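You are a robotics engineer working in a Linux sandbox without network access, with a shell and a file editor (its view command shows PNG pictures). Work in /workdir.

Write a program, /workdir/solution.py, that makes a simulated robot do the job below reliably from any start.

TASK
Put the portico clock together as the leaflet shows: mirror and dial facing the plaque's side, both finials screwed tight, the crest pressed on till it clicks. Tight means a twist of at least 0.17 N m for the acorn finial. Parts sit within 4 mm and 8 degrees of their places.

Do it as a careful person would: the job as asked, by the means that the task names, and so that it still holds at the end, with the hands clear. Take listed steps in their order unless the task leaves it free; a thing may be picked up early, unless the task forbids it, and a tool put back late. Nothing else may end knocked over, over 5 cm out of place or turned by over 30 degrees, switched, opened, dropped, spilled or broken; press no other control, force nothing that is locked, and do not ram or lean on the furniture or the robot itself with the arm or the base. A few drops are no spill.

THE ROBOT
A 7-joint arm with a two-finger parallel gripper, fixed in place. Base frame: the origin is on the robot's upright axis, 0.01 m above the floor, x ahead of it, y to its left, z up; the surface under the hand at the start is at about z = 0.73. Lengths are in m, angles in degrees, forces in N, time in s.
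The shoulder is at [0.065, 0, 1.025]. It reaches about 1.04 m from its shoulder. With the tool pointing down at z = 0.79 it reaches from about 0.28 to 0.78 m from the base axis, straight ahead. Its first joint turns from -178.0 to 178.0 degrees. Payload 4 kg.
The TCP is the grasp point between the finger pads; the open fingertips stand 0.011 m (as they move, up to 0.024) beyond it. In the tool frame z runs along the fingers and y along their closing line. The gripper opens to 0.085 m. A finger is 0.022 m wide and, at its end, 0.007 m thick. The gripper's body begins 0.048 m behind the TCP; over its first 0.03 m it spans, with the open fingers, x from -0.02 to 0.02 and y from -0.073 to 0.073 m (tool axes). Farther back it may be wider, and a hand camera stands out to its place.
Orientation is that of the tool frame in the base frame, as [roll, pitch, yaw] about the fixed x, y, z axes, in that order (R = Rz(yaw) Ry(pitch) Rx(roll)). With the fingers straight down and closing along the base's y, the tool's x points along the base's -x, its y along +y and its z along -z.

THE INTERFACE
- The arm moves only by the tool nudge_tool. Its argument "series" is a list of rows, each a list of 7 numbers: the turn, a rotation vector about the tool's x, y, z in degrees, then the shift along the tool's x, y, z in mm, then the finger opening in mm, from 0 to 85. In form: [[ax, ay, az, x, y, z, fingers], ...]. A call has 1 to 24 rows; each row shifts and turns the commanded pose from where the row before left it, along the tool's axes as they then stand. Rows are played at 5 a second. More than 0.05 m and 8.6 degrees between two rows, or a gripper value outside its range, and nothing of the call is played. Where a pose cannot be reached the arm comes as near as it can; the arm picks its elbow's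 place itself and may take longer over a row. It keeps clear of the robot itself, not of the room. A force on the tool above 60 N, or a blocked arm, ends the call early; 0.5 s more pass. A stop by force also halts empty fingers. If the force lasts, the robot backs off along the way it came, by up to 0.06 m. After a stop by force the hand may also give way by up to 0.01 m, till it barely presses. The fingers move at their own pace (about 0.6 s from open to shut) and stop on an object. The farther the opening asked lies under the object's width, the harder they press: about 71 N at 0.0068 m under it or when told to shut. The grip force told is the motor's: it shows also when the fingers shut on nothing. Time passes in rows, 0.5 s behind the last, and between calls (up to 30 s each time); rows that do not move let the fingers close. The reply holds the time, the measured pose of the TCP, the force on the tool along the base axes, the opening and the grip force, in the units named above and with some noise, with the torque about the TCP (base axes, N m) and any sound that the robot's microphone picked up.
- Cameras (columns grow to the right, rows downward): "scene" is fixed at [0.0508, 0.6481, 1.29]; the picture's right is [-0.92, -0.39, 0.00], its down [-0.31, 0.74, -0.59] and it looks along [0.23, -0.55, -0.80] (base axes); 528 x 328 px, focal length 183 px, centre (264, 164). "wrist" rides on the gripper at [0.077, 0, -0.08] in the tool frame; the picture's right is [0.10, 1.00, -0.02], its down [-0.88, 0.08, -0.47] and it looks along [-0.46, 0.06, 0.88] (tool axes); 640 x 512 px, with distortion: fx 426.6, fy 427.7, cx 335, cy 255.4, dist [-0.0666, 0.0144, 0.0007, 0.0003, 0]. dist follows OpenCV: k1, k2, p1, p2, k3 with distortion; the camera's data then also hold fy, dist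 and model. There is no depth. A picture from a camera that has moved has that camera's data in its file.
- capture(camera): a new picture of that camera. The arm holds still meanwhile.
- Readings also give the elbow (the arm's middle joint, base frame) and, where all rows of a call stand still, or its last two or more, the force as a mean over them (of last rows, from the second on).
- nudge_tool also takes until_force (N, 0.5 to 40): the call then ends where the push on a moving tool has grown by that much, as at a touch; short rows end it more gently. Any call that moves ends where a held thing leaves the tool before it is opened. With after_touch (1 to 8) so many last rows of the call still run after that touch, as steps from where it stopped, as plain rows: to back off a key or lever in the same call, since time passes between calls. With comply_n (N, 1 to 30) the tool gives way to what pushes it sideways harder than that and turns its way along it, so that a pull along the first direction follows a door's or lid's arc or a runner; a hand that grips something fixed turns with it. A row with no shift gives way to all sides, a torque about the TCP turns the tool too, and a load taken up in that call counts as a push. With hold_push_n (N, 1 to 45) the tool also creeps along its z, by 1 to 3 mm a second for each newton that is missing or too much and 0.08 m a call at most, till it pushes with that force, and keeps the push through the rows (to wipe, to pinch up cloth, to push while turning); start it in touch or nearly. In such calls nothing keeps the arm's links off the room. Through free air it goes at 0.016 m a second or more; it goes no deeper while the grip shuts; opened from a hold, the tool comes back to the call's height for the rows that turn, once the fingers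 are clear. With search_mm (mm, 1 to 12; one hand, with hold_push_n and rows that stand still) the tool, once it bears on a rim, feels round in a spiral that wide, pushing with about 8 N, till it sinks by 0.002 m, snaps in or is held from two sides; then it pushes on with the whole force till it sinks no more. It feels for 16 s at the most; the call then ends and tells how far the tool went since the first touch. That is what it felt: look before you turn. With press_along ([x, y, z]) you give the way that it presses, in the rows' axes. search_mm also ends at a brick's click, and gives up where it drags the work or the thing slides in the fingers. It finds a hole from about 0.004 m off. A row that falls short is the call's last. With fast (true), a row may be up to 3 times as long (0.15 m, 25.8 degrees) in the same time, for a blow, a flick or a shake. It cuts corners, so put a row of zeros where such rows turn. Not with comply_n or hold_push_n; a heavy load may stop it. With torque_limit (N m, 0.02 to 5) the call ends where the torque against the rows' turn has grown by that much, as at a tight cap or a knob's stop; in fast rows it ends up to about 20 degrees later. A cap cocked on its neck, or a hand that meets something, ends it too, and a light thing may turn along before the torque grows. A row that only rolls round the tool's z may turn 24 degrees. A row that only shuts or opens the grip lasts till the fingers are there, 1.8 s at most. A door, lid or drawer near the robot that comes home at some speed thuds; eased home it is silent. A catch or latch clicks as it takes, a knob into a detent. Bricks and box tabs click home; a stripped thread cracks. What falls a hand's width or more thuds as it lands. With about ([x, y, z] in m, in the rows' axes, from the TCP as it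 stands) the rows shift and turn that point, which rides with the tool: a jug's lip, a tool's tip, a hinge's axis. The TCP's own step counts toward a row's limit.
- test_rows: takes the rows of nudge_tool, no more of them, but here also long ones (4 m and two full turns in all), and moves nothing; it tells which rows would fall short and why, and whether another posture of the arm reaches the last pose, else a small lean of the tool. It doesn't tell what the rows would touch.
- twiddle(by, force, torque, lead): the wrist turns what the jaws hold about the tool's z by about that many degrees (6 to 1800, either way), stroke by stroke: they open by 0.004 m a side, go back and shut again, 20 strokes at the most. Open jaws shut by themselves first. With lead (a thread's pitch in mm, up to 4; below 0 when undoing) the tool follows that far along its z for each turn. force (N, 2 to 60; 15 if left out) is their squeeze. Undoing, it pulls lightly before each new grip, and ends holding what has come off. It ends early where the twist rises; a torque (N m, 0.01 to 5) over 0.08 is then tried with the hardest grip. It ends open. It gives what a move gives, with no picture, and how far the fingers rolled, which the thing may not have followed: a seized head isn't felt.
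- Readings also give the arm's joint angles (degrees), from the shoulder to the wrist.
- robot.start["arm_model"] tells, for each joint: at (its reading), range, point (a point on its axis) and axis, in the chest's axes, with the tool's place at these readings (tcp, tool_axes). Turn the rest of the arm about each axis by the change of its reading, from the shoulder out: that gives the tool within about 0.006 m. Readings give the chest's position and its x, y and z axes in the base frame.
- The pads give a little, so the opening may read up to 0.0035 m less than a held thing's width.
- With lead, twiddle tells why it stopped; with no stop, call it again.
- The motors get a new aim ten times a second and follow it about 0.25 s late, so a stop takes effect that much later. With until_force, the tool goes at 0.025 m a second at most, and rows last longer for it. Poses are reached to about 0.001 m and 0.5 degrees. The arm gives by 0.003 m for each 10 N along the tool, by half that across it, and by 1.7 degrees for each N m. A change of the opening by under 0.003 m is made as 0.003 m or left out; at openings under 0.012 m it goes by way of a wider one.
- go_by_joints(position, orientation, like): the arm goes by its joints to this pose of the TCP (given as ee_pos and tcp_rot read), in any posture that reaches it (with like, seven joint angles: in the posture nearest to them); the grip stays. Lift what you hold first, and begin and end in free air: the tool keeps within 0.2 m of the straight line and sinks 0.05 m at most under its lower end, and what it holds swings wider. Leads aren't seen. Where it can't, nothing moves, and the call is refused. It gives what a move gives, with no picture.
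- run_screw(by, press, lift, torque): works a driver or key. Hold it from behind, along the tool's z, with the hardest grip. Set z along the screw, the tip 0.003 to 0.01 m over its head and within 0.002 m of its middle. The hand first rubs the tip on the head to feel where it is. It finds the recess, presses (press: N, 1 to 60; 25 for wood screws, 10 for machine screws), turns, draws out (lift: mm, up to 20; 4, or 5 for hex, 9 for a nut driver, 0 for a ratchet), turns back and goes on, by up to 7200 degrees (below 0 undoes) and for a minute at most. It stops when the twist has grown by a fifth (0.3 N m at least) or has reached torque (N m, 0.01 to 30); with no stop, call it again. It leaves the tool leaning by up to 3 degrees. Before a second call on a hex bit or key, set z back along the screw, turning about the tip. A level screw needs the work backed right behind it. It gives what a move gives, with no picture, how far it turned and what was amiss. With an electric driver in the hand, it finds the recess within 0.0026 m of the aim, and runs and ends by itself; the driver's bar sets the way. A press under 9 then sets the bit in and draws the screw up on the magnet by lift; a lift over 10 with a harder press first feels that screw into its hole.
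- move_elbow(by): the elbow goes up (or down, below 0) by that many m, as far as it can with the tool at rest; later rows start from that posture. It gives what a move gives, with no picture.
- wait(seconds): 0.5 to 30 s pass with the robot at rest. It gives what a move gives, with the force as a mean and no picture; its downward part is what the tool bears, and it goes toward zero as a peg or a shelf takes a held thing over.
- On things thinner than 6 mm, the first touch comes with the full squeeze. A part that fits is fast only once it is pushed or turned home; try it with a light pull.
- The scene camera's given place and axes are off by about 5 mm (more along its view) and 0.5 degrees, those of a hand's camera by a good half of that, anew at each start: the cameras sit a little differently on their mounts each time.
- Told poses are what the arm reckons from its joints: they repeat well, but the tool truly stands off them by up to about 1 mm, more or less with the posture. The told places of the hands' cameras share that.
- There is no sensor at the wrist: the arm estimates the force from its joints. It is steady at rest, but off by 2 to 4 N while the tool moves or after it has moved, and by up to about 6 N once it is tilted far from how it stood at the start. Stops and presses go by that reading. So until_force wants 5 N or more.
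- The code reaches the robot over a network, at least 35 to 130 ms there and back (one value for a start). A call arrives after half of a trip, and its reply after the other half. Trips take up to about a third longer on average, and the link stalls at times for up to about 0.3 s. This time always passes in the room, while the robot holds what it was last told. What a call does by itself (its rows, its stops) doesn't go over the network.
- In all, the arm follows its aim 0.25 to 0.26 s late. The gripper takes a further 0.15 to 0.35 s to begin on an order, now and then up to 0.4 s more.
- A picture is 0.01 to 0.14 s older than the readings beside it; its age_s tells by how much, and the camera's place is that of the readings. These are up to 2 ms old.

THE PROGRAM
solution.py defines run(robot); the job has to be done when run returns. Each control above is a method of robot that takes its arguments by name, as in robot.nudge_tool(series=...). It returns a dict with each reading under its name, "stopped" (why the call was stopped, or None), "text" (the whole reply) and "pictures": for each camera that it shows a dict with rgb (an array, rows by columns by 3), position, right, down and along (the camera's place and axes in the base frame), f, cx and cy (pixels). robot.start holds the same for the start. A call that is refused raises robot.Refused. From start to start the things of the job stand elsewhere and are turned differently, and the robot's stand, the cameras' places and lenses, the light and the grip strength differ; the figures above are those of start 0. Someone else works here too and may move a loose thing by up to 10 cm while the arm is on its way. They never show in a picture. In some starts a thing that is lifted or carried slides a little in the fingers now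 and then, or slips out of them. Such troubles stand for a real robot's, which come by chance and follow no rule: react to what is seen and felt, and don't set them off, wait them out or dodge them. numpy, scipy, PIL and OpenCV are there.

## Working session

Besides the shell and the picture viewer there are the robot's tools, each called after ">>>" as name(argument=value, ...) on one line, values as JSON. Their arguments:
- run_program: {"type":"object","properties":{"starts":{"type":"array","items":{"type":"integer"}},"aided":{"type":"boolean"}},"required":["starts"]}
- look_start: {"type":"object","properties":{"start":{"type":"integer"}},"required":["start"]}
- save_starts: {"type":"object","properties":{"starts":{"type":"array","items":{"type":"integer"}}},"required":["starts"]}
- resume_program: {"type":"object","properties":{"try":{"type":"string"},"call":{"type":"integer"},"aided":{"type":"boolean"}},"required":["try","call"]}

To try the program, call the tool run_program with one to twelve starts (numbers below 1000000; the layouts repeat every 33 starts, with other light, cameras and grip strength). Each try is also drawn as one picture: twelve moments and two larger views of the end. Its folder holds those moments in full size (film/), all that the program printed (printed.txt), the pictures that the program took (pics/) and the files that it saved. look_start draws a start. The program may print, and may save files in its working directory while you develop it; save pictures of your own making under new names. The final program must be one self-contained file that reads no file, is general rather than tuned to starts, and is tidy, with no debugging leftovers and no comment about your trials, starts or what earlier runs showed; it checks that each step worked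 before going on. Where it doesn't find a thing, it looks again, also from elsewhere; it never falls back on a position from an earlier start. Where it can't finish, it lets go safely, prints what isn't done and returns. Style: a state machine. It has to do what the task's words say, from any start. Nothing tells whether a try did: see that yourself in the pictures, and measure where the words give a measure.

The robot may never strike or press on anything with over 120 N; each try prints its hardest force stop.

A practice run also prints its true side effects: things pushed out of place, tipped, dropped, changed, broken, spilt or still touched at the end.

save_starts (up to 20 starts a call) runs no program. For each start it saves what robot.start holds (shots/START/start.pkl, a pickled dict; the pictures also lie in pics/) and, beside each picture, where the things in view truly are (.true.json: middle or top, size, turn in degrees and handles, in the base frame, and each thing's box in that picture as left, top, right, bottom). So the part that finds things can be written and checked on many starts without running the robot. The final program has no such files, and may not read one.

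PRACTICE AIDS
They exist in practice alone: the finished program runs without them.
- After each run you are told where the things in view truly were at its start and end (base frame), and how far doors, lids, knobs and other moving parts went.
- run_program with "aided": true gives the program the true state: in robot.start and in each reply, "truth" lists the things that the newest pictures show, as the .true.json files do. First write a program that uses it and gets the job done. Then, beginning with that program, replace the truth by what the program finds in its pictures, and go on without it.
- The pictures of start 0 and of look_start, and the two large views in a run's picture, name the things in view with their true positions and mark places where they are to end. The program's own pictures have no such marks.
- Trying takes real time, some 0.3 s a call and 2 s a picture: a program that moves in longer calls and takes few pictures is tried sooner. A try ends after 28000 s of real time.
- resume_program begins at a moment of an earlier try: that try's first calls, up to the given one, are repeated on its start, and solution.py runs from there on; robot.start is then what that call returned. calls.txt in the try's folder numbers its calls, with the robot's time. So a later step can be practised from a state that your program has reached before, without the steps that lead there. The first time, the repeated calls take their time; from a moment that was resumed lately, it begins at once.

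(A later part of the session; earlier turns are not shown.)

```bash
cd /workdir && cat dev/m22*.py dev/m30*.py dev/m32*.py dev/m34*.py
```

```text
def hole(radius, at):
    return Turned("dark", [(radius, 0), (0, 0)], at)


def socket(paint, radius, bottom, top, x=0, y=0):
    return Turned(paint, [(radius, bottom), (radius, top), (4.3, top)], (x, y, 0))


# Every part stands on its origin, and its front faces -y. One common scale is measured at the start.
ROD_X, ROD_TOP, SOCKET_Y = 76, 166, -17.9
FORWARD = rot(EX, 90)
SHAPES = {
    "plinth": Shape(
        Block("dark", 107.2, 46.2, (5.7, 11.2)), Block("dark", 103.5, 43, (11.2, 31)),
        Block("brass", 43.5, (15, 27.4), (31, 45.8)), Block("dark", 40.4, (18.1, 24.3), (45.8, 45.8)),
        Block("brass", 30, (-43.8, -43), (13, 27.5)), socket("brass", 10.3, 31, 43.8, y=SOCKET_Y),
        *[Turned("brass", [(3.9, 31), (3.9, 164.5), (3, ROD_TOP), (0, ROD_TOP)], (x, 0, 0))
          for x in (-ROD_X, ROD_X)]),
    "mirror": Shape(Block("brown", 40, 3, (0, 108)), Block("glass", 36, (-3.1, -3.1), (16, 104))),
    "urn": Shape(
        Turned("brass", [(0, 0), (3.9, 0), (3.9, 10.5), (9, 10.5), (9, 13.5), (4.2, 18.6)]),
        Turned("blue", [(4.2, 18.6), (11.6, 27), (13.3, 35), (13.2, 41), (7, 49.4)]),
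        Turned("brass", [(7, 49.4), (1, 57.5)])),
    "base": Shape(Turned("brass", [(5.5, 0), (18, 0), (18, 9), (15.5, 10.6), (15.5, 12), (13.5, 13.6),
                                   (13.5, 16), (5.5, 16)])),
    "column": Shape(Turned("pale", [(4.6, 0), (11.1, 0), (12, 1.5), (12, 78.5), (11.1, 80), (4.6, 80)])),
    "capital": Shape(Turned("brass", [(4.6, 0), (12.3, 0), (12.3, 5), (14.8, 5), (14.8, 7.5)]),
                     Block("brass", 16.4, 16.4, (7.5, 16)), hole(4.6, (0, 0, 16))),
    "bridge": Shape(
        Block("dark", 98, 27.7, (0, 13)), hole(4.7, (ROD_X, 0, 13)), hole(4.7, (-ROD_X, 0, 13)),
        Block("brass", 90, (27.7, 28.1), (3.8, 9.5)), Block("brass", 90, (-28.1, -27.7), (3.8, 9.5)),
        Block("brass", 16.4, 12.3, (13, 27)), Block("dark", 9.6, 5.8, (27, 27))),
    "finial": Shape(Turned("brass", [(4.6, 0), (11.7, 0), (11.7, 13.2), (6.2, 15), (6.2, 17.8), (9.6, 20.8),
                                     (8.9, 27), (5.6, 32), (0.5, 36)])),
    "drum": Shape(
        Block("brass", 9, 4.9, (0, 13.4)), Block("brass", 15.8, 11.8, (13.4, 22.5)),
        Turned("brass", [(0, -17.4), (37.5, -17.4), (37.5, 17.4), (33.1, 17.4)], (0, 0, 57), FORWARD),
        Turned("pale", [(33.1, 17.5), (0, 17.5)], (0, 0, 57), FORWARD), socket("brass", 9.2, 94, 107)),
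    "crest": Shape(Turned("pale", [(0, 0), (3.8, 0), (3.8, 10.4), (9.5, 10.4), (9.5, 13.5), (5, 13.5), (5, 16.4),
                                     (10, 21), (11.4, 27), (9.5, 34), (5.4, 40), (0.5, 44.3)])),
    "mirror holder": Shape(
        Block("wood", 100, 35, (0, 15)), Block("wood", (-85.6, 3.6), 8.3, (15, 35)),
        Block("dark", (-81.2, -0.8), 3.2, (35, 35)), socket("wood", 10.6, 15, 27, x=65)),
    "movement holder": Shape(
        Block("wood", 100, 40, (0, 15)), Block("wood", (21.5, 59), 14.6, (15, 29)),
        Block("dark", (30.5, 50), 5.4, (29, 29)), socket("wood", 10.6, 15, 27, x=-65)),
    "bridge rest": Shape(Block("wood", 65, 24.8, (0, 4.4)), Block("wood", (49, 61), 24.8, (4.4, 14)),
                         Block("wood", (-61, -49), 24.8, (4.4, 14))),
}
HOLDERS = ("mirror holder", "movement holder", "bridge rest")
ROUND = ("urn", "base", "column", "finial", "crest")


def tipped(*backward, sideways=()):
    return [rot(EX, angle)[2] for angle in backward] + [rot(EY, side * angle)[2] for angle in sideways for side in (1, -1)]


# The directions in a part that can point up when it has come to rest, the likeliest first.
RESTS = {"urn": tipped(0, 80, 99), "base": tipped(0, 180, 90), "column": tipped(0, 90), "capital": tipped(0, 180, 90),
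         "bridge": tipped(0, 90, 140, 180), "finial": tipped(102, 0), "crest": tipped(83, 91, 0),
         "drum": tipped(0, 90, -90, sideways=(58, 90, 120)), "mirror": tipped(0, 90, -90, 180, sideways=(90,))}


@dataclass(frozen=True)
class Step:
    """A part's place on the plinth (mm), and the height at which it meets its rod or socket."""

    kind: str
    seat: tuple
    mouth: float
    turns: tuple = tuple(range(0, 360, 15))

    @property
    def depth(self):
        return (self.mouth - self.seat[2]) * MM


def on_both_rods(kind, height, **options):
    return [Step(kind, (x, 0, height), ROD_TOP, **options) for x in (-ROD_X, ROD_X)]


LEAFLET = (
    [Step("urn", (0, SOCKET_Y, 33.3), 43.8)],
    [Step("mirror", (0, 21.2, 31), 45.8, (0,))],
    on_both_rods("base", 31),
    on_both_rods("column", 47),
    on_both_rods("capital", 127, turns=(0, 90, 180, 270)),
    [Step("bridge", (0, 0, 143), ROD_TOP, (0, 180))],
    on_both_rods("finial", 156),
    [Step("drum", (0, 0, 156.6), 170, (0,))],
    [Step("crest", (0, 0, 253.8), 263.9)],
)


@dataclass(eq=False)
class Thing:
    """A part or a holder, where it is believed to be."""

    kind: str
    pose: np.ndarray
    scale: float
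    shape: Shape = None
    seats: tuple = ()  # the kinds and relative poses of the parts that are mounted on it

    def __post_init__(self):
        self.shape = self.shape or SHAPES[self.kind]

    @property
    def middle(self):
        return self.placed(self.shape.middle)

    @property
    def radius(self):
        return self.shape.radius * self.scale

    @property
    def cloud(self):
        return self.placed(self.shape.cloud)

    @property
    def bottom(self):
        return self.placed(self.shape.hull)[:, 2].min()

    @property
    def core(self):
        points, normals, _ = self.shape.skin
        return self.placed(points - 2 * MM * normals)

    @property
    def tilt(self):
        return angle_between(self.up, UP)

    @property
    def up(self):
        """The direction in the thing that points up."""
        return self.pose[2, :3]

    @property
    def mounted(self):
        return [Thing(kind, self.pose @ seat, self.scale) for kind, seat in self.seats]

    def at(self, T):
        return replace(self, pose=T)

    def moved(self, T):
        return self.at(T @ self.pose)

    def rested(self, up, level):
        """The thing tipped about its middle till `up` points up, and put on a level."""
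        tipped_over = self.moved(pose(turning(self.pose[:3, :3] @ up, UP), self.middle) @ pose(None, -self.middle))
        return tipped_over.moved(pose(None, (level - tipped_over.bottom) * UP))

    def with_part(self, kind, seat):
        shape = self.shape.joined(SHAPES[kind], pose(seat[:3, :3], seat[:3, 3] / self.scale))
        return replace(self, shape=shape, seats=(*self.seats, (kind, seat)))

    def placed(self, points):
        return apply(self.pose, np.asarray(points) * self.scale)

    def local(self, points):
        return apply(inv(self.pose), points) / self.scale

    def distance(self, points):
        return self.shape.distance(self.local(points)) * self.scale

    def hides(self, points, eye):
        near = norm(np.cross(unit(points - eye), self.middle - eye)) < self.radius
        if near.any():
            near[near] = self.shape.hides(self.local(points[near]), self.local(eye))
        return near


# ------------------------------------------------------------------------------------------------
# The wrist camera
# ------------------------------------------------------------------------------------------------
def told_pose(picture):
    u, _, vt = np.linalg.svd(np.array([picture["right"], picture["down"], picture["along"]]).T)
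    return pose(u @ vt, picture["position"])


def solve(residuals, spread, softness, rounds=4):
    """Robust least squares from zero; `spread` is how far each unknown is expected to stray.

    Returns the unknowns and their covariance."""
    spread = np.asarray(spread, float)
    x, free = np.zeros(len(spread)), np.flatnonzero(spread)
    covariance = np.zeros((len(x), len(x)))
    for _ in range(rounds):
        r = residuals(x)
        J = np.array([(residuals(x + step) - r) / 1e-6 for step in np.eye(len(x))[free] * 1e-6])
        weighted = J / (1 + (r / softness) ** 2) ** 2
        inverse = np.linalg.inv(weighted @ J.T + np.diag(spread[free] ** -2))
        x[free] -= inverse @ (weighted @ r + x[free] / spread[free] ** 2)
        covariance[np.ix_(free, free)] = inverse
    return x, covariance


class Camera:
    """The lens, and how the camera truly sits on the hand."""

    def __init__(self, picture, tool):
        self.focal = np.array([picture["f"], picture.get("fy", picture["f"])])
        self.centre = np.array([picture["cx"], picture["cy"]]) - 0.5
        self.dist = np.array(picture.get("dist", np.zeros(5)), float)
        self.size = np.array(picture["rgb"].shape[1::-1])
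        self.told_mount = inv(tool) @ told_pose(picture)
        self.error = np.eye(4)

    @property
    def mount(self):
        return self.told_mount @ self.error

    def pixels(self, points):
        """Pixels of points given in the camera's axes."""
        x, y = np.moveaxis(points[..., :2] / np.maximum(points[..., 2:], 0.01), -1, 0)
        k1, k2, p1, p2, k3 = self.dist
        r2 = np.minimum(x * x + y * y, 2)
        radial = 1 + r2 * (k1 + r2 * (k2 + r2 * k3))
        return np.stack([x * radial + 2 * p1 * x * y + p2 * (r2 + 2 * x * x),
                         y * radial + 2 * p2 * x * y + p1 * (r2 + 2 * y * y)], -1) * self.focal + self.centre

    def rays(self, pixels):
        plane = cv2.undistortPoints(((pixels - self.centre) / self.focal)[:, None], np.eye(3), self.dist)
        return unit(np.c_[plane[:, 0], np.ones(len(plane))])

    def shows(self, pixels, margin=3):
        return ((pixels > margin) & (pixels < self.size - 1 - margin)).all(-1)

    def calibrate(self, views):
        """Find the mount's error from features that two pictures share."""
        pairs = []
        for a, b in itertools.combinations(views, 2):
            (rays_a, looks_a), (rays_b, looks_b) = a.features, b.features
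            if min(len(rays_a), len(rays_b)) < 2 or gap(a.told, b.told)[0] < 0.03:
                continue
            unlike = 1 - looks_a @ looks_b.T
            best, (first, second) = unlike.argmin(1), np.partition(unlike, 1, axis=1)[:, :2].T
            sure = (unlike.argmin(0)[best] == np.arange(len(best))) & (first < np.minimum(0.15, 0.65 * second))
            pairs += [((a.told, b.told), (rays_a[i], rays_b[best[i]])) for i in np.flatnonzero(sure)[:60]]
        if len(pairs) < 30:
            return
        told, rays = (np.array(column) for column in zip(*pairs))

        def misses(x):
            T = told @ (self.error @ small_motion(x))
            sight = np.einsum("nkij,nkj->nki", T[..., :3, :3], rays)
            normal = np.cross(sight, np.diff(T[..., :3, 3], axis=1))
            return self.focal[0] * (normal[:, 0] * sight[:, 1]).sum(1) / norm(norm(normal))

        for softness in (8, 3, 1.5, 0.8):
            self.error = self.error @ small_motion(solve(misses, [3 * MM] * 3 + [0.006] * 3, softness)[0])


class View:
    """A picture of the wrist camera, with the state of the hand."""

    def __init__(self, picture, camera, opening):
        self.camera, self.opening = camera, opening
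        self.rgb = np.asarray(picture["rgb"], np.uint8)
        self.told = told_pose(picture)
        self.tool = self.told @ inv(camera.told_mount)
        self.fingers = Shape(*hand_shape(opening).solids[:6])
        self.held = []  # the part in the fingers, if it is only in the way of the view

    @property
    def pose(self):
        return self.told @ self.camera.error

    @property
    def eye(self):
        return self.pose[:3, 3]

    def project(self, points):
        return self.camera.pixels(apply(inv(self.pose), points))

    def mask(self, hulls):
        mask = np.zeros(self.rgb.shape[:2], np.uint8)
        for hull in hulls:
            cv2.fillConvexPoly(mask, cv2.convexHull(self.project(hull).round().astype(np.int32)), 1)
        return mask

    def covered_by(self, things):
        ahead = [thing for thing in things if apply(inv(self.pose), thing.middle)[2] > thing.radius]
        return self.mask(thing.placed(thing.shape.hull) for thing in ahead) > 0

    def finger_mask(self):
        hulls = [apply(self.tool, list(itertools.product(*zip(block.low, block.high)))) for block in self.fingers.solids]
        hulls += [part.placed(part.shape.hull) for part in self.held]
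        return cv2.dilate(self.mask(hulls), np.ones((21, 21), np.uint8)) > 0

    def features(self):
        grey = cv2.cvtColor(self.rgb, cv2.COLOR_RGB2GRAY)
        spots, looks = cv2.SIFT_create(1200, contrastThreshold=0.015).detectAndCompute(
            grey, np.uint8(~self.finger_mask))
        if not spots:
            return np.zeros((0, 3)), np.zeros((0, 128))
        order = np.argsort([-spot.response for spot in spots])
        pixels = np.array([spot.pt for spot in spots])[order] - 0.25
        return self.camera.rays(pixels), unit(looks[order]).astype(np.float32)


def sample(image, pixels):
    """The image's values at pixels given as a two-dimensional array of (column, row)."""
    return cv2.remap(image, pixels.astype(np.float32), None, cv2.INTER_LINEAR,
                     borderMode=cv2.BORDER_REPLICATE)


# ------------------------------------------------------------------------------------------------
# Colours
# ------------------------------------------------------------------------------------------------
# Mean and spread of log(red / green), log(green / blue) and log(green), against the grey fingers.
PAINTS = {
    "dark": ((0.0, -0.07, 0.1), (0.04, 0.05, 0.35)),
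    "pale": ((0.07, 0.02, 1.0), (0.07, 0.06, 0.3)),
    "brass": ((0.29, 0.85, 0.6), (0.12, 0.22, 0.5)),
    "wood": ((0.22, 0.31, 0.7), (0.05, 0.09, 0.3)),
    "blue": ((-0.15, -0.75, 0.1), (0.22, 0.2, 0.3)),
    "brown": ((0.33, 0.16, -0.25), (0.09, 0.1, 0.25)),
    "grass": ((-0.3, 0.65, 0.5), (0.12, 0.2, 0.35)),
}
CHANNELS = (*PAINTS, "table")
# What each paint may pass for in a picture.
LOOKS = {paint: np.float32([also.get(channel, channel == paint) for channel in CHANNELS]) for paint, also in {
    "dark": {"pale": 0.4}, "pale": {"dark": 0.4}, "brass": {"wood": 0.6}, "wood": {"brass": 0.6, "brown": 0.4},
    "ground": {"table": 1, "wood": 1, "brown": 0.7}, "blue": {}, "brown": {"dark": 0.3}, "glass": {channel: 0.5 for channel in CHANNELS if channel != "brown"},
}.items()}


class Palette:
    """Tells the paints apart in the light of this start."""

    def __init__(self, views):
        core = np.ones((41, 41), np.uint8)
        fingers = [view.rgb[cv2.erode(np.uint8(view.finger_mask), core) > 0] for view in views]
        self.grey = np.median(np.concatenate(fingers), axis=0)
        tones = np.concatenate([self.tones(view.rgb[~view.finger_mask][::37]) for view in views])
        counts, *edges = np.histogram2d(*tones[:, :2].T, bins=75, range=[(-1.5, 1.5)] * 2)
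        peak = np.unravel_index(ndimage.gaussian_filter(counts, 1).argmax(), counts.shape)
        common = norm(tones[:, :2] - [edge[i] + 0.02 for edge, i in zip(edges, peak)]) < 0.12
        self.paints = [*PAINTS.values(), (np.median(tones[common], axis=0), (0.06, 0.05, 0.25))]

    def tones(self, rgb):
        tones = np.log((rgb + 8.0) / (self.grey + 8)) @ [[1, 0, 0], [-1, 1, 1], [0, -1, 0]]
        glaring = rgb[..., 0] > 235
        tones[glaring, 0] = np.maximum(tones[glaring, 0], 0.25 * tones[glaring, 1])
        return np.float32(tones.clip([-0.6, -1, -3], [1.4, 1.05, 3]))

    @functools.lru_cache(24)
    def shares(self, view):
        """How likely each paint is (0 to 255), for every second pixel."""
        tones = self.tones(cv2.pyrDown(view.rgb))
        odds = np.stack([(1 + (((tones - np.float32(mean)) / np.float32(spread)) ** 2).sum(-1) / 7) ** -5
                         / np.prod(spread) for mean, spread in self.paints], -1)
        shares = np.uint8(255 * odds / (odds.sum(-1, keepdims=True) + 0.3))
        shares[view.finger_mask[::2, ::2]] = 0
        return shares

    def at(self, view, points):
        column, row = (view.project(points) / 2).round().astype(int).T
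        return self.shares(view)[row, column] / 255

    def likeness(self, thing, views, others):
        """How well the thing's colours fill its outline and end there, and how much table or wood is around."""
        points, normals, paints = thing.shape.skin
        halo = points + 6 * MM * normals
        inside, outside = np.zeros((2, len(points), len(CHANNELS) + 1))
        for view in views:
            eye = thing.local(view.eye)
            facing = thing.shape.facing(eye) * in_sight(thing.placed(points), view, others)
            beside = (paints != "glass") & in_sight(thing.placed(halo), view, others)
            beside[beside] = ~thing.shape.hides(2 * halo[beside] - eye, eye)
            for sums, spots, weight in ((inside, points, facing), (outside, halo, beside * 1.0)):
                sums[weight > 0, :-1] += weight[weight > 0, None] * self.at(view, thing.placed(spots[weight > 0]))
                sums[:, -1] += weight
        total = 0
        for paint in set(paints):
            within, around = inside[paints == paint].sum(0), outside[paints == paint].sum(0)
            total += np.maximum(within - around * within[-1] / (around[-1] + 1), 0)[:-1] @ LOOKS[paint]
        ground = (outside[:, :-1] @ LOOKS["ground"]).sum() / (outside[:, -1].sum() + 1)
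        return total / (inside[:, -1].sum() + 1e-9), ground


# ------------------------------------------------------------------------------------------------
# Fitting shapes to the edges in pictures
# ------------------------------------------------------------------------------------------------
def in_sight(points, view, others):
    """Which of the points the picture shows, past the fingers and the other things."""
    back = inv(view.tool)
    seen = view.camera.shows(view.project(points))
    seen &= ~view.fingers.hides(apply(back, points), apply(back, view.eye))
    for other in [*others, *view.held]:
        seen &= ~other.hides(points, view.eye)
    return seen


class Outline:
    """A thing's edges in one view, and the picture's edges found across them."""

    def __init__(self, thing, view, others, reach):
        self.view = view
        per_pixel = norm(view.eye - thing.middle) / view.camera.focal[0]
        points, directions = thing.shape.edges(thing.local(view.eye), 4 * per_pixel)
        seen = in_sight(thing.placed(points), view, others)
        self.points, directions = points[seen], directions[seen]
        self.pixels = view.project(thing.placed(self.points))
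        along = unit(view.project(thing.placed(self.points + 0.1 * MM * directions)) - self.pixels)
        self.normals = along[:, ::-1] * [1, -1]
        if seen.any():
            self.find_edges(along, reach)

    def find_edges(self, along, reach):
        steps = np.arange(-reach - 2, reach + 3.0)
        lines = self.pixels[:, None] + steps[:, None] * self.normals[:, None]
        image = np.float32(self.view.rgb)
        profile = np.mean([sample(image, lines + t * along[:, None]) for t in (-1.5, -0.5, 0.5, 1.5)], 0)
        change = norm(profile[:, 2:] - profile[:, :-2])
        before, here, after = change[:, :-2], change[:, 1:-1], change[:, 2:]
        self.offsets = steps[2:-2] + 0.5 * (before - after) / np.minimum(before - 2 * here + after, -1e-3)
        contrast = here / (norm(profile[:, 2:-2]) + 60)
        self.strength = np.clip((contrast - 0.03) / 0.12, 0, 1.5) * ((here >= before) & (here > after))

    def shifts(self, thing):
        return ((self.view.project(thing.placed(self.points)) - self.pixels) * self.normals).sum(1)

    def match(self, thing, tolerance):
        """Pair each point with the picture's likeliest edge; return how well each is borne out."""
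        nearness = np.exp(-0.5 * ((self.offsets - self.shifts(thing)[:, None]) / tolerance) ** 2)
        best = np.arange(len(nearness)), (self.strength * nearness).argmax(1)
        self.target, strength = self.offsets[best], np.minimum(self.strength[best], 1)
        self.weight = np.sqrt(strength) * (nearness[best] > 0.02)
        return strength * nearness[best]

    def misses(self, thing):
        return (self.shifts(thing) - self.target) * self.weight


def outlines(thing, views, others, reach):
    found = [Outline(thing, view, others, reach) for view in views]
    return [outline for outline in found if len(outline.points)]


def varied(thing, x, axes=np.eye(3)):
    """The thing shifted by x[:3], turned by x[3:6] about its middle and grown by x[6]."""
    pivot = pose(axes, thing.middle)
    return replace(thing, pose=pivot @ small_motion(x) @ inv(pivot) @ thing.pose, scale=thing.scale * (1 + x[6]))


def fit(thing, views, others, spread, reach=8, axes=np.eye(3)):
    """Move the thing till its edges lie on the pictures'; also tell which share of them does."""
    found = []
    for span in (reach, reach // 2, 3) if reach > 7 else (reach, 3):
        found = outlines(thing, views, others, span)
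        if not found:
            return thing, 0.0
        for tolerance in (span / 2, span / 3, span / 4):
            for outline in found:
                outline.match(thing, tolerance)

            def misses(x, start=thing):
                moved = varied(start, x, axes)
                return np.concatenate([outline.misses(moved) for outline in found])

            thing = varied(thing, solve(misses, spread, 1.5 * tolerance, rounds=2)[0], axes)
    return thing, float(np.concatenate([outline.match(thing, 0.8) for outline in found]).mean())


def refit(thing, view, others, shift, turn=0):
    """Correct a resting thing's place by one picture, which tells nothing along the line of sight."""
    fitted, support = fit(thing, [view], others, [shift, shift, 0, 0, 0, turn, 0])
    sight = unit(thing.middle - view.eye)
    return fitted.moved(pose(None, (thing.middle - fitted.middle) @ sight * sight)), support
```

```bash
cd /workdir && cat dev/m36*.py dev/m50*.py
```

```text
# ------------------------------------------------------------------------------------------------
# Finding things
# ------------------------------------------------------------------------------------------------
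# Large things are sought first; those in one group are easily taken for each other.
LOOK_ALIKES = (("plinth",), ("bridge",), ("drum",), ("mirror",), HOLDERS, ("column", "crest"), ("urn",),
               ("base", "capital", "finial"))
BOARD = 15 * MM
LEVELS = {"plinth": (-10 * MM, 0, 10 * MM), **dict.fromkeys(RESTS, (0, BOARD)), **dict.fromkeys(HOLDERS, (0,))}
DECKS = {"plinth": 31 * MM, "bridge": 13 * MM, "mirror holder": BOARD, "movement holder": BOARD, "bridge rest": 4.4 * MM}


class Grid:
    """A box of cells onto which half-size pictures are laid; rows run along y, columns along x."""

    def __init__(self, low, high, cell):
        self.low, self.cell = np.asarray(low, float), cell
        self.size = np.ceil((high - self.low) / cell).astype(int)

    def layers(self, views, images):
        """For each level of cells, what every picture shows there."""
        camera = views[0].camera
        lens = np.r_[np.c_[np.diag(camera.focal), camera.centre] / 2, [UP]]
        images = [cv2.undistort(np.uint8(image), lens, camera.dist) for image in images]
        for layer in range(self.size[2]):
            level = pose(np.eye(3) * self.cell, self.low + layer * self.cell * UP)
            yield [cv2.warpPerspective(image, lens @ (inv(view.pose) @ level)[:3, [0, 1, 3]], tuple(self.size[:2]),
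                                       flags=cv2.WARP_INVERSE_MAP | cv2.INTER_NEAREST)
                   for view, image in zip(views, images)]

    def area(self, points):
        """The cells of a level that lie among the points."""
        rim = cv2.convexHull(np.int32(np.round((points[:, :2] - self.low[:2]) / self.cell)))
        return cv2.fillConvexPoly(np.zeros(self.size[1::-1], np.uint8), rim, 1) > 0

    def index(self, points):
        """Layer, row and column of the points."""
        return tuple(np.clip(np.round((points - self.low) / self.cell), 0, self.size - 1).astype(int).T[::-1])


class Surroundings(Grid):
    """The table top, and the space that no picture shows to be empty."""

    def __init__(self, palette, views, table):
        super().__init__((-0.5, -0.6, table), np.array([1.3, 1.3, table + 0.31]), 10 * MM)
        self.palette = palette
        patches, _ = ndimage.label(ndimage.binary_opening(self.showing("table", views), iterations=2))
        self.bare = patches == np.bincount(patches.ravel(), patches.ravel() > 0).argmax()
        self.top = self.centres(self.bare[None])
        self.extent = self.area(self.top) & ~ndimage.binary_dilation(self.showing("grass", views))
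        self.tall = np.zeros((0, 3))
        self.see(views)

    def showing(self, channel, views):
        images = [self.palette.shares(view)[..., CHANNELS.index(channel)].copy() for view in views]
        return np.max(next(self.layers(views, images)), axis=0) > 200

    def centres(self, cells):
        return self.low + np.argwhere(cells)[:, ::-1] * self.cell

    def see(self, views):
        self.bare |= self.showing("table", views) & self.extent

    def under(self, things):
        cells = np.any([self.area(thing.placed(thing.shape.hull)) for thing in things] + [0 * self.bare], axis=0)
        return ndimage.binary_dilation(cells, iterations=2)

    def on_table(self, things):
        return [thing for thing in things if thing.kind not in HOLDERS and thing.bottom < self.low[2] + 8 * MM]

    def carve(self, views, things):
        """Map whatever else stands about: no picture shows the table through it."""
        images = []
        for view in views:
            covered = ndimage.binary_dilation(view.covered_by(things)[::2, ::2], iterations=3)
            images.append(ndimage.grey_opening(np.where(covered, 255, self.palette.shares(view)[..., -1]), 3))
        solid = np.array([np.max(laid, axis=0) < 150 for laid in self.layers(views, images)])
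        away = norm(self.centres(solid[:1] | True)[:, :2]).reshape(self.bare.shape)
        solid[0] = ndimage.binary_opening(solid[0] & (self.extent | (away > 0.85)) & (away < 1.15), np.ones((2, 2)))
        solid = np.logical_and.accumulate(solid)
        self.tall = self.centres(solid & ~ndimage.binary_erosion(np.r_[solid[:1], solid])[1:]) + self.cell / 2 * UP

    def clutter(self, things):
        """Points on all that covers the table and is none of the things."""
        unknown = ~self.bare & ~self.under(things)
        flat = ndimage.binary_opening(unknown & ndimage.binary_erosion(self.extent, iterations=2), np.ones((2, 2)))
        return np.r_[self.tall[unknown[self.index(self.tall)[1:]]], self.centres(flat[None]) + BOARD * UP]

    def floor(self, things):
        """For each cell, how far the table top reaches around it, bare or under things that can move."""
        floor = ndimage.binary_closing(self.bare | (self.under(self.on_table(things)) & self.extent))
        return ndimage.distance_transform_edt(floor) * self.cell


class Volume(Grid):
    """For each cell, how well the pictures agree that it has each paint."""

    def __init__(self, palette, views, low, high, known):
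        super().__init__(low, high, 4 * MM)
        mixing, images = np.array(list(LOOKS.values())).T, []
        screens = [part for thing in known for part in (thing, *thing.mounted) if part.kind not in DECKS]
        for view in views:
            image = np.uint8(np.dstack([palette.shares(view) @ mixing, 255 * ~view.finger_mask[::2, ::2]]))
            images.append(image * ~view.covered_by(screens)[::2, ::2, None])
        self.cells = np.zeros((len(LOOKS), *self.size[::-1]), np.uint8)
        for layer, laid in enumerate(self.layers(views, images)):
            sums = np.sum(laid, axis=0, dtype=np.float32)
            self.cells[:, layer] = np.moveaxis(sums[..., :-1] * (255 / (sums[..., -1:] + 60)), -1, 0)
        self.vacant = np.ones(self.size[::-1], bool)

    def claim(self, thing):
        for offset in itertools.product((-self.cell, 0, self.cell), repeat=3):
            self.vacant[self.index(thing.cloud + offset - self.cell * UP)] = False

    @staticmethod
    def probes(thing):
        """Points within and around a thing, their paints and their weights; the first one is central."""
        points, normals, paints = thing.shape.skin
        random = np.random.default_rng(0)
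        odds = (normals @ thing.pose[2, :3] + 0.5).clip(0) * (paints != "glass")
        areas = {paint: odds[paints == paint].sum() + 1 for paint in LOOKS}
        main = max(areas, key=areas.get)
        odds /= np.sqrt([areas[paint] for paint in paints])
        chosen = random.choice(len(points), 150, p=odds / odds.sum())
        chosen = chosen[np.argsort(norm(points[chosen] - points[chosen].mean(0)) + (paints[chosen] != main))]
        outer = thing.placed(points + 6 * MM * normals)[paints == main]
        outer = random.choice(outer[~thing.hides(outer - UP, thing.middle + 99 * UP)], 120)
        return (np.r_[thing.placed(points - MM * normals)[chosen], outer],
                [list(LOOKS).index(paint) for paint in [*paints[chosen], *[main] * 60, *["ground"] * 60]],
                np.repeat([1 / 150, -0.5 / 60, 0.3 / 60], [150, 60, 60]) / 255)

    def places(self, thing, level, region, count):
        """The likeliest places of a thing that rests, tilted as it is, at a level within a region."""
        points, paints, weights = self.probes(thing)
        height = level + points[0, 2] - thing.bottom
        layer = self.index(height * UP)[0]
        painted = ndimage.uniform_filter(self.cells[paints[0], layer] * self.vacant[layer], int(thing.radius / 0.008))
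        rows, columns = np.nonzero((painted > 60) & self.area(region))
        strides, found = np.cumprod([1, *self.size]), []
        turnless = thing.kind in ROUND and abs(thing.pose[2, 2]) > 0.99
        for turn in [0] if turnless else range(0, 360, 5 if thing.radius > 0.05 else 15):
            offsets = np.c_[np.round((points - points[0]) @ rot(UP, turn).T / self.cell), paints].astype(int) @ strides
            seeds = np.c_[columns, rows, 0 * rows + layer]
            for every, most in ((6, 60 * count), (1, 10 * count)):
                scores = self.cells.take((seeds @ strides[:3])[:, None] + offsets[::every], mode="clip") @ weights[::every]
                best = np.argsort(-scores)[:most]
                seeds, scores = seeds[best], scores[best]
            found += [(score, turn, (*spot[:2], height)) for score, spot in zip(scores, self.low + seeds * self.cell)]
        places = {}
        for score, turn, spot in sorted(found, reverse=True):
            if score > 0.25 and len(places) < count and all(math.dist(spot, other) > 18 * MM for other in places):
                places[spot] = thing.at(pose(rot(UP, turn), spot) @ shifted(thing.pose, -points[0]))
        return list(places.values())


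def overlap(a, b, share=0.12):
    """Whether two things reach well into each other, further than the mirror does into its slot."""
    apart = norm(a.middle - b.middle)
    if a.kind == b.kind and apart < 12 * MM:
        return True
    share += 0.15 * ({a.kind, b.kind} == {"mirror", "mirror holder"})
    return apart < a.radius + b.radius and max(
        np.mean(a.distance(b.core) < 0), np.mean(b.distance(a.core) < 0)) > share


def touch(a, b):
    return norm(a.middle - b.middle) < a.radius + b.radius and b.distance(a.cloud).min() < 3 * MM


def best_views(thing, views, others, count):
    """The views that show the most of a thing."""
    points = thing.placed(thing.shape.hull)
    worth = {view: in_sight(points, view, others).mean() ** 2 / norm(view.eye - thing.middle) for view in views}
    return sorted((view for view in views if worth[view] > 0.1), key=worth.get, reverse=True)[:count]


class Finder:
    """Finds things in a set of views."""

    def __init__(self, palette, views, hints=()):
        self.palette, self.views, self.hints = palette, views, hints

    def likeness(self, thing, others):
        likeness, ground = self.palette.likeness(thing, best_views(thing, self.views, others, 3), others)
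        return likeness - max(0, 1 - ground / 0.25)

    def refine(self, guess, others, reach=8):
        """Fit a thing as it rests, or leaning on another where that fits clearly better; add its merit."""
        views = best_views(guess, self.views, others, 4)
        growth, rise = 0.02 * (guess.kind not in RESTS), 5 * MM * (guess.kind == "plinth")
        thing, support = fit(guess, views, others, [5 * MM, 5 * MM, rise, 0, 0, 0.2, growth], reach)
        for up in RESTS.get(guess.kind, ()):
            if 3 < angle_between(up, guess.up) < 25:
                other = fit(thing.rested(up, thing.bottom), views, others, [5 * MM, 5 * MM, 0, 0, 0, 0.2, 0], reach)
                thing, support = max((thing, support), other, key=lambda fitted: fitted[1])
        rolls = guess.kind == "drum" and abs(guess.up[0]) > 0.5
        if rolls or guess.kind == "bridge" or (guess.kind in RESTS and any(touch(thing, other) for other in others)):
            leaning, better = fit(thing, views, others, [5 * MM] * 3 + [0.2] * 3 + [0], reach)
            if better > support + 0.05 and (guess.kind == "bridge" or angle_between(leaning.pose[2, :3], thing.pose[2, :3]) > 6):
                thing, support = leaning, better - 0.05
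        return thing, (support + self.likeness(thing, others)) / 2

    def candidates(self, kind, scale, volume, supports, known, count):
        """Fitted things of one kind, with their merits."""
        guesses = {hint: 0 for hint in self.hints if hint.kind == kind}
        shape = next((hint.shape for hint in guesses), None)
        for (rank, up), (level, region) in itertools.product(enumerate(RESTS.get(kind, [UP])), supports):
            for place in volume.places(Thing(kind, pose(turning(up, UP)), scale, shape), level, region, count + 2):
                for turn in (0,) if kind in (*ROUND, "capital", "bridge") and abs(up[2]) > 0.99 else (0, math.pi):
                    guesses[varied(place, [0, 0, 0, 0, 0, turn, 0])] = 0.07 * (rank > 0)
        ranks = {guess: self.likeness(guess, known) - rarity for guess, rarity in guesses.items()
                 if not any(overlap(guess, thing, 0.3) for thing in known)}
        ranks = {guess: rank for guess, rank in ranks.items() if rank > 0.1}
        for _ in range(min(len(ranks), count + 4)):
            guess = max(ranks, key=ranks.get)
            ranks = {other: rank - 0.15 * (norm(other.middle - guess.middle) < 18 * MM)
                     for other, rank in ranks.items() if other is not guess}
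            thing, merit = self.refine(guess, known, 16 if guess.radius > 0.05 else 8)
            yield thing, merit - guesses[guess]

    def find(self, kinds, scale, volume, table, region, known):
        """Things of these kinds (a kind may be named twice) on the table or on the known things."""
        kinds, things = list(kinds), list(known)
        for thing in things:
            volume.claim(thing)
        for group in LOOK_ALIKES:
            supports = [(table + level, region) for level in LEVELS.get(group[0], (0,))]
            if group[0] in RESTS:
                supports += [(deck.pose[2, 3] + DECKS[deck.kind] * deck.scale, deck.middle + (deck.cloud - deck.middle) * 1.2)
                             for thing in things for deck in (thing, *thing.mounted) if deck.kind in DECKS]
            count = sum(kind in group for kind in kinds) + 1
            options = [option for kind in group if kind in kinds
                       for option in self.candidates(kind, scale, volume, supports, things, count)]
            for thing, merit in sorted(options, key=lambda option: -option[1]):
                TRACE.append((thing, merit, 0, 0))  #DEV
                if merit > 0.4 and thing.kind in kinds and not any(overlap(thing, other) for other in things):
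                    kinds.remove(thing.kind)
                    things.append(thing)
                    volume.claim(thing)
        return things[len(known):]


TRACE = []  #DEV
# ------------------------------------------------------------------------------------------------
# Free space and routes
# ------------------------------------------------------------------------------------------------
GOOD_MARGIN = 25 * MM


def thinned_cloud(points, cell):
    return points[np.unique(np.round(points / cell) @ [1, 1e3, 1e6], return_index=True)[1]]


class Obstacles:
    """A cloud of points to keep clear of, over the table top."""

    FAR = 30 * MM

    def __init__(self, points, table, sparse=None):
        self.points, self.table = points, table
        self.sparse = thinned_cloud(points, 15 * MM) if sparse is None else sparse

    def tree(self):
        return cKDTree(self.points)

    @functools.lru_cache(32)
    def around(self, x, y):
        """The same obstacles, cut down for quick tests of a hand that works at one place."""
        return Obstacles(self.points[norm(self.points[:, :2] - (x, y)) < 0.22], self.table, self.sparse)

    def plus(self, points):
        return Obstacles(np.r_[self.points, points], self.table)

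    def hand_room(self, T, opening):
        """The distances from the fingertips and from the rest of the hand to the nearest point."""
        points = apply(inv(T), self.points)
        points = points[(abs(points - [0.023, 0, -0.074]) < np.array([0.084, 0.075, 0.099]) + self.FAR).all(1)]
        rooms = [block.distance(points).min(initial=self.FAR) for block in hand_shape(opening).solids]
        return min(rooms[:4]), min(rooms[4:])

    def hand_height(self, T, opening):
        """The heights of the fingertips and of the rest of the hand over the table."""
        up = T[2, :3]
        lows = [np.minimum(s.low * up, s.high * up).sum() + T[2, 3] - self.table for s in hand_shape(opening).solids]
        return min(lows[:4]), min(lows[4:])

    def load_room(self, points):
        nearest = self.tree.query(points, distance_upper_bound=self.FAR)[0].min()
        return min(self.FAR, nearest)

    def arm_room(self, T, elbow, wrist):
        room = self.FAR
        for a, b in ((apply(T, [0, 0, -0.17]), wrist), (wrist, elbow)):
            t = np.clip((self.sparse - a) @ (b - a) / norm(b - a) ** 2, 0, 1)
            nearest = norm(self.sparse - a - np.outer(t, b - a)).min()
            room = min(room, min(nearest, a[2] - self.table, b[2] - self.table) - 50 * MM)
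        return room


class Router:
    """Plans and drives collision-free moves: up, across by the joints, and down."""

    def __init__(self, arm):
        self.arm, self.kinematics = arm, arm.kinematics

    def continued(self, T, joints, slack=0):
        """The posture for T that follows on from `joints` without a flip of the wrist, or None."""
        for q in sorted(self.kinematics.postures(T, slack), key=lambda q: abs(q - joints)[4:6].sum()):
            if slack:
                return joints + wrap(q - joints)
            if abs(q[4] + q[6] - joints[4] - joints[6]) < 60 and abs(q[4] - joints[4]) < 80:
                return q
        return None

    def line(self, A, B, joints, slack=0):
        """Poses and postures along the straight line from A to B, or None if out of reach."""
        distance, angle = gap(A, B)
        count, stations = int(max(distance / (15 * MM), angle / 6)) + 1, []
        for i in range(count + 1):
            T = blend(A, B, i / count)
            joints = self.continued(T, joints, slack)
            if joints is None:
                return None
            stations.append((T, joints))
        return stations

    def arc(self, start, end):
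        """Poses and postures along the even turn of all joints between two stations."""
        (A, qa), (B, qb) = start, end
        slips = [inv(self.kinematics.forward(q)[0]) @ T for T, q in (start, end)]
        count = int(max(abs(qb - qa) / [1.2, 1.5, 4, 2.5, 4, 3, 4])) + 1
        return [(self.kinematics.forward(qa + t * (qb - qa))[0] @ blend(*slips, t), qa + t * (qb - qa))
                for t in np.linspace(0, 1, count + 1)]

    def rises(self, T, joints, height, slacks):
        """Ways from T up to a height: straight, drawn in toward the shoulder, or veering aside."""
        lift = height - T[2, 3]
        if lift < MM:
            yield [(T, joints)]
            return
        inward = -unit((T[:3, 3] - self.kinematics.hand * T[:3, 2] - self.kinematics.shoulder) * [1, 1, 0])
        drifts = [share * inward for share in (0, 0.2, 0.4, 0.7, 1.1, -0.3)] + [-T[:3, 2] * [1, 1, 0]]
        drifts += [0.2 * inward + share * np.cross(UP, inward) for share in (-0.4, 0.4)]
        for slack, drift in itertools.product(slacks, drifts):
            top = shifted(T, lift * (UP + drift))
            stations = self.line(blend(T, top, min(1, 0.02 / lift)), top, joints, slack)
            if stations:
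                yield [(T, joints)] + stations

    def arm_room(self, station, obstacles):
        return obstacles.arm_room(station[0], *self.kinematics.forward(station[1])[1:])

    def room(self, station, obstacles, load):
        T, opening = station[0], self.arm.opening
        room = min(*obstacles.hand_room(T, opening), *obstacles.hand_height(T, opening), self.arm_room(station, obstacles))
        if load is not None:
            points = apply(T, load)
            room = min(room, obstacles.load_room(points), points[:, 2].min() - obstacles.table)
        return room

    def margin(self, stations, ends, obstacles, load, least):
        """The room that a way keeps, counted up near the `ends`, where it has to be tight; 0 if under `least`."""
        margin = GOOD_MARGIN
        for station in stations[len(stations) // 2:] + stations[:len(stations) // 2]:
            room = self.room(station, obstacles, load)
            gains = [(room - min(0.7 * tight, tight - MM)) * 0.25 / (gap(T, station[0])[0] + 1e-4) for T, tight in ends]
            margin = min(margin, max(room, *gains))
            if margin < least:
                return 0
        return margin

    def plan(self, goal, obstacles, load=None, posture=None, least=3 * MM):
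        """The legs (up, across, down) of the lowest way with a good margin, or else of the roomiest; or None."""
        here, joints, best = self.arm.aim, self.arm.joints, None
        postures = [posture] if posture is not None else sorted(
            self.kinematics.postures(goal), key=lambda q: abs(q - joints).max() + abs(q[4]))

        def roomiest(ways):
            found = 0, None
            for way in ways:
                margin = self.margin(way, ends, obstacles, load, max(least, found[0] + MM))
                found = (margin, way) if margin else found
                if margin >= GOOD_MARGIN - MM:
                    break
            return found

        for q, extra in itertools.product(postures, (-1, 0, 0.04, 0.08, 0.13, 0.18, 0.24, 0.31, 0.38)):
            ends = [(end[0], self.room(end, obstacles, load)) for end in ((here, joints), (goal, q))]
            height = max(here[2, 3], goal[2, 3]) + extra
            last, down = roomiest(self.rises(goal, q, height, (0,)))
            first, up = roomiest(self.rises(here, joints, height, (0, 21)) if down else ())
            middle, across = roomiest([self.arc(up[-1], down[-1])] if up else ())
            if across:
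                best, least = (up, across, down[::-1]), min(first, middle, last) + 2 * MM
                if least > GOOD_MARGIN:
                    break
        log("route margin", round(least / MM - 2)) if least < GOOD_MARGIN and best else None  #DEV
        return best

    def drive(self, legs, laden):
        arm, (up, across, down), step = self.arm, legs, (28 if laden else 45) * MM
        (top, posture), goal = down[0], down[-1][0]
        flips = min(abs(q[5]) for _, q in across) < 15 and abs(posture - across[0][1])[4] > 30
        arm.follow([up[-1][0]] + ([] if flips else self.thinned([T for T, _ in across], step)), step)
        if arm.stop:
            raise Obstruction(f"the arm stopped: {arm.stop}")
        if gap(arm.aim, top)[0] > MM or flips:
            self.swing(top, posture)
        elif abs(arm.joints - posture).max() > 35:
            with contextlib.suppress(Refusal):
                self.swing(top, posture)
        if len(down) > 1:
            arm.move([goal], step=step)

    def swing(self, T, posture):
        """Go by the joints, in stages that end with the wrist well bent."""
        stations = self.arc((self.arm.aim, self.arm.joints), (T, posture))
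        for station, q in stations[:-1]:
            if abs(q - self.arm.joints)[:6].max() > 45 and abs(q - posture)[:6].max() > 15 and abs(q[5]) > 12:
                with contextlib.suppress(Refusal):
                    self.arm.swing(station, q)
        self.arm.swing(T, posture)

    @staticmethod
    def thinned(poses, step):
        """As few of the poses as give rows of at most one step."""
        kept = [poses[0]]
        for T, following in itertools.pairwise(poses[1:]):
            distance, angle = gap(kept[-1], following)
            if distance > step - MM or angle > 8.3:
                kept.append(T)
        return kept[1:] + poses[-1:]
```

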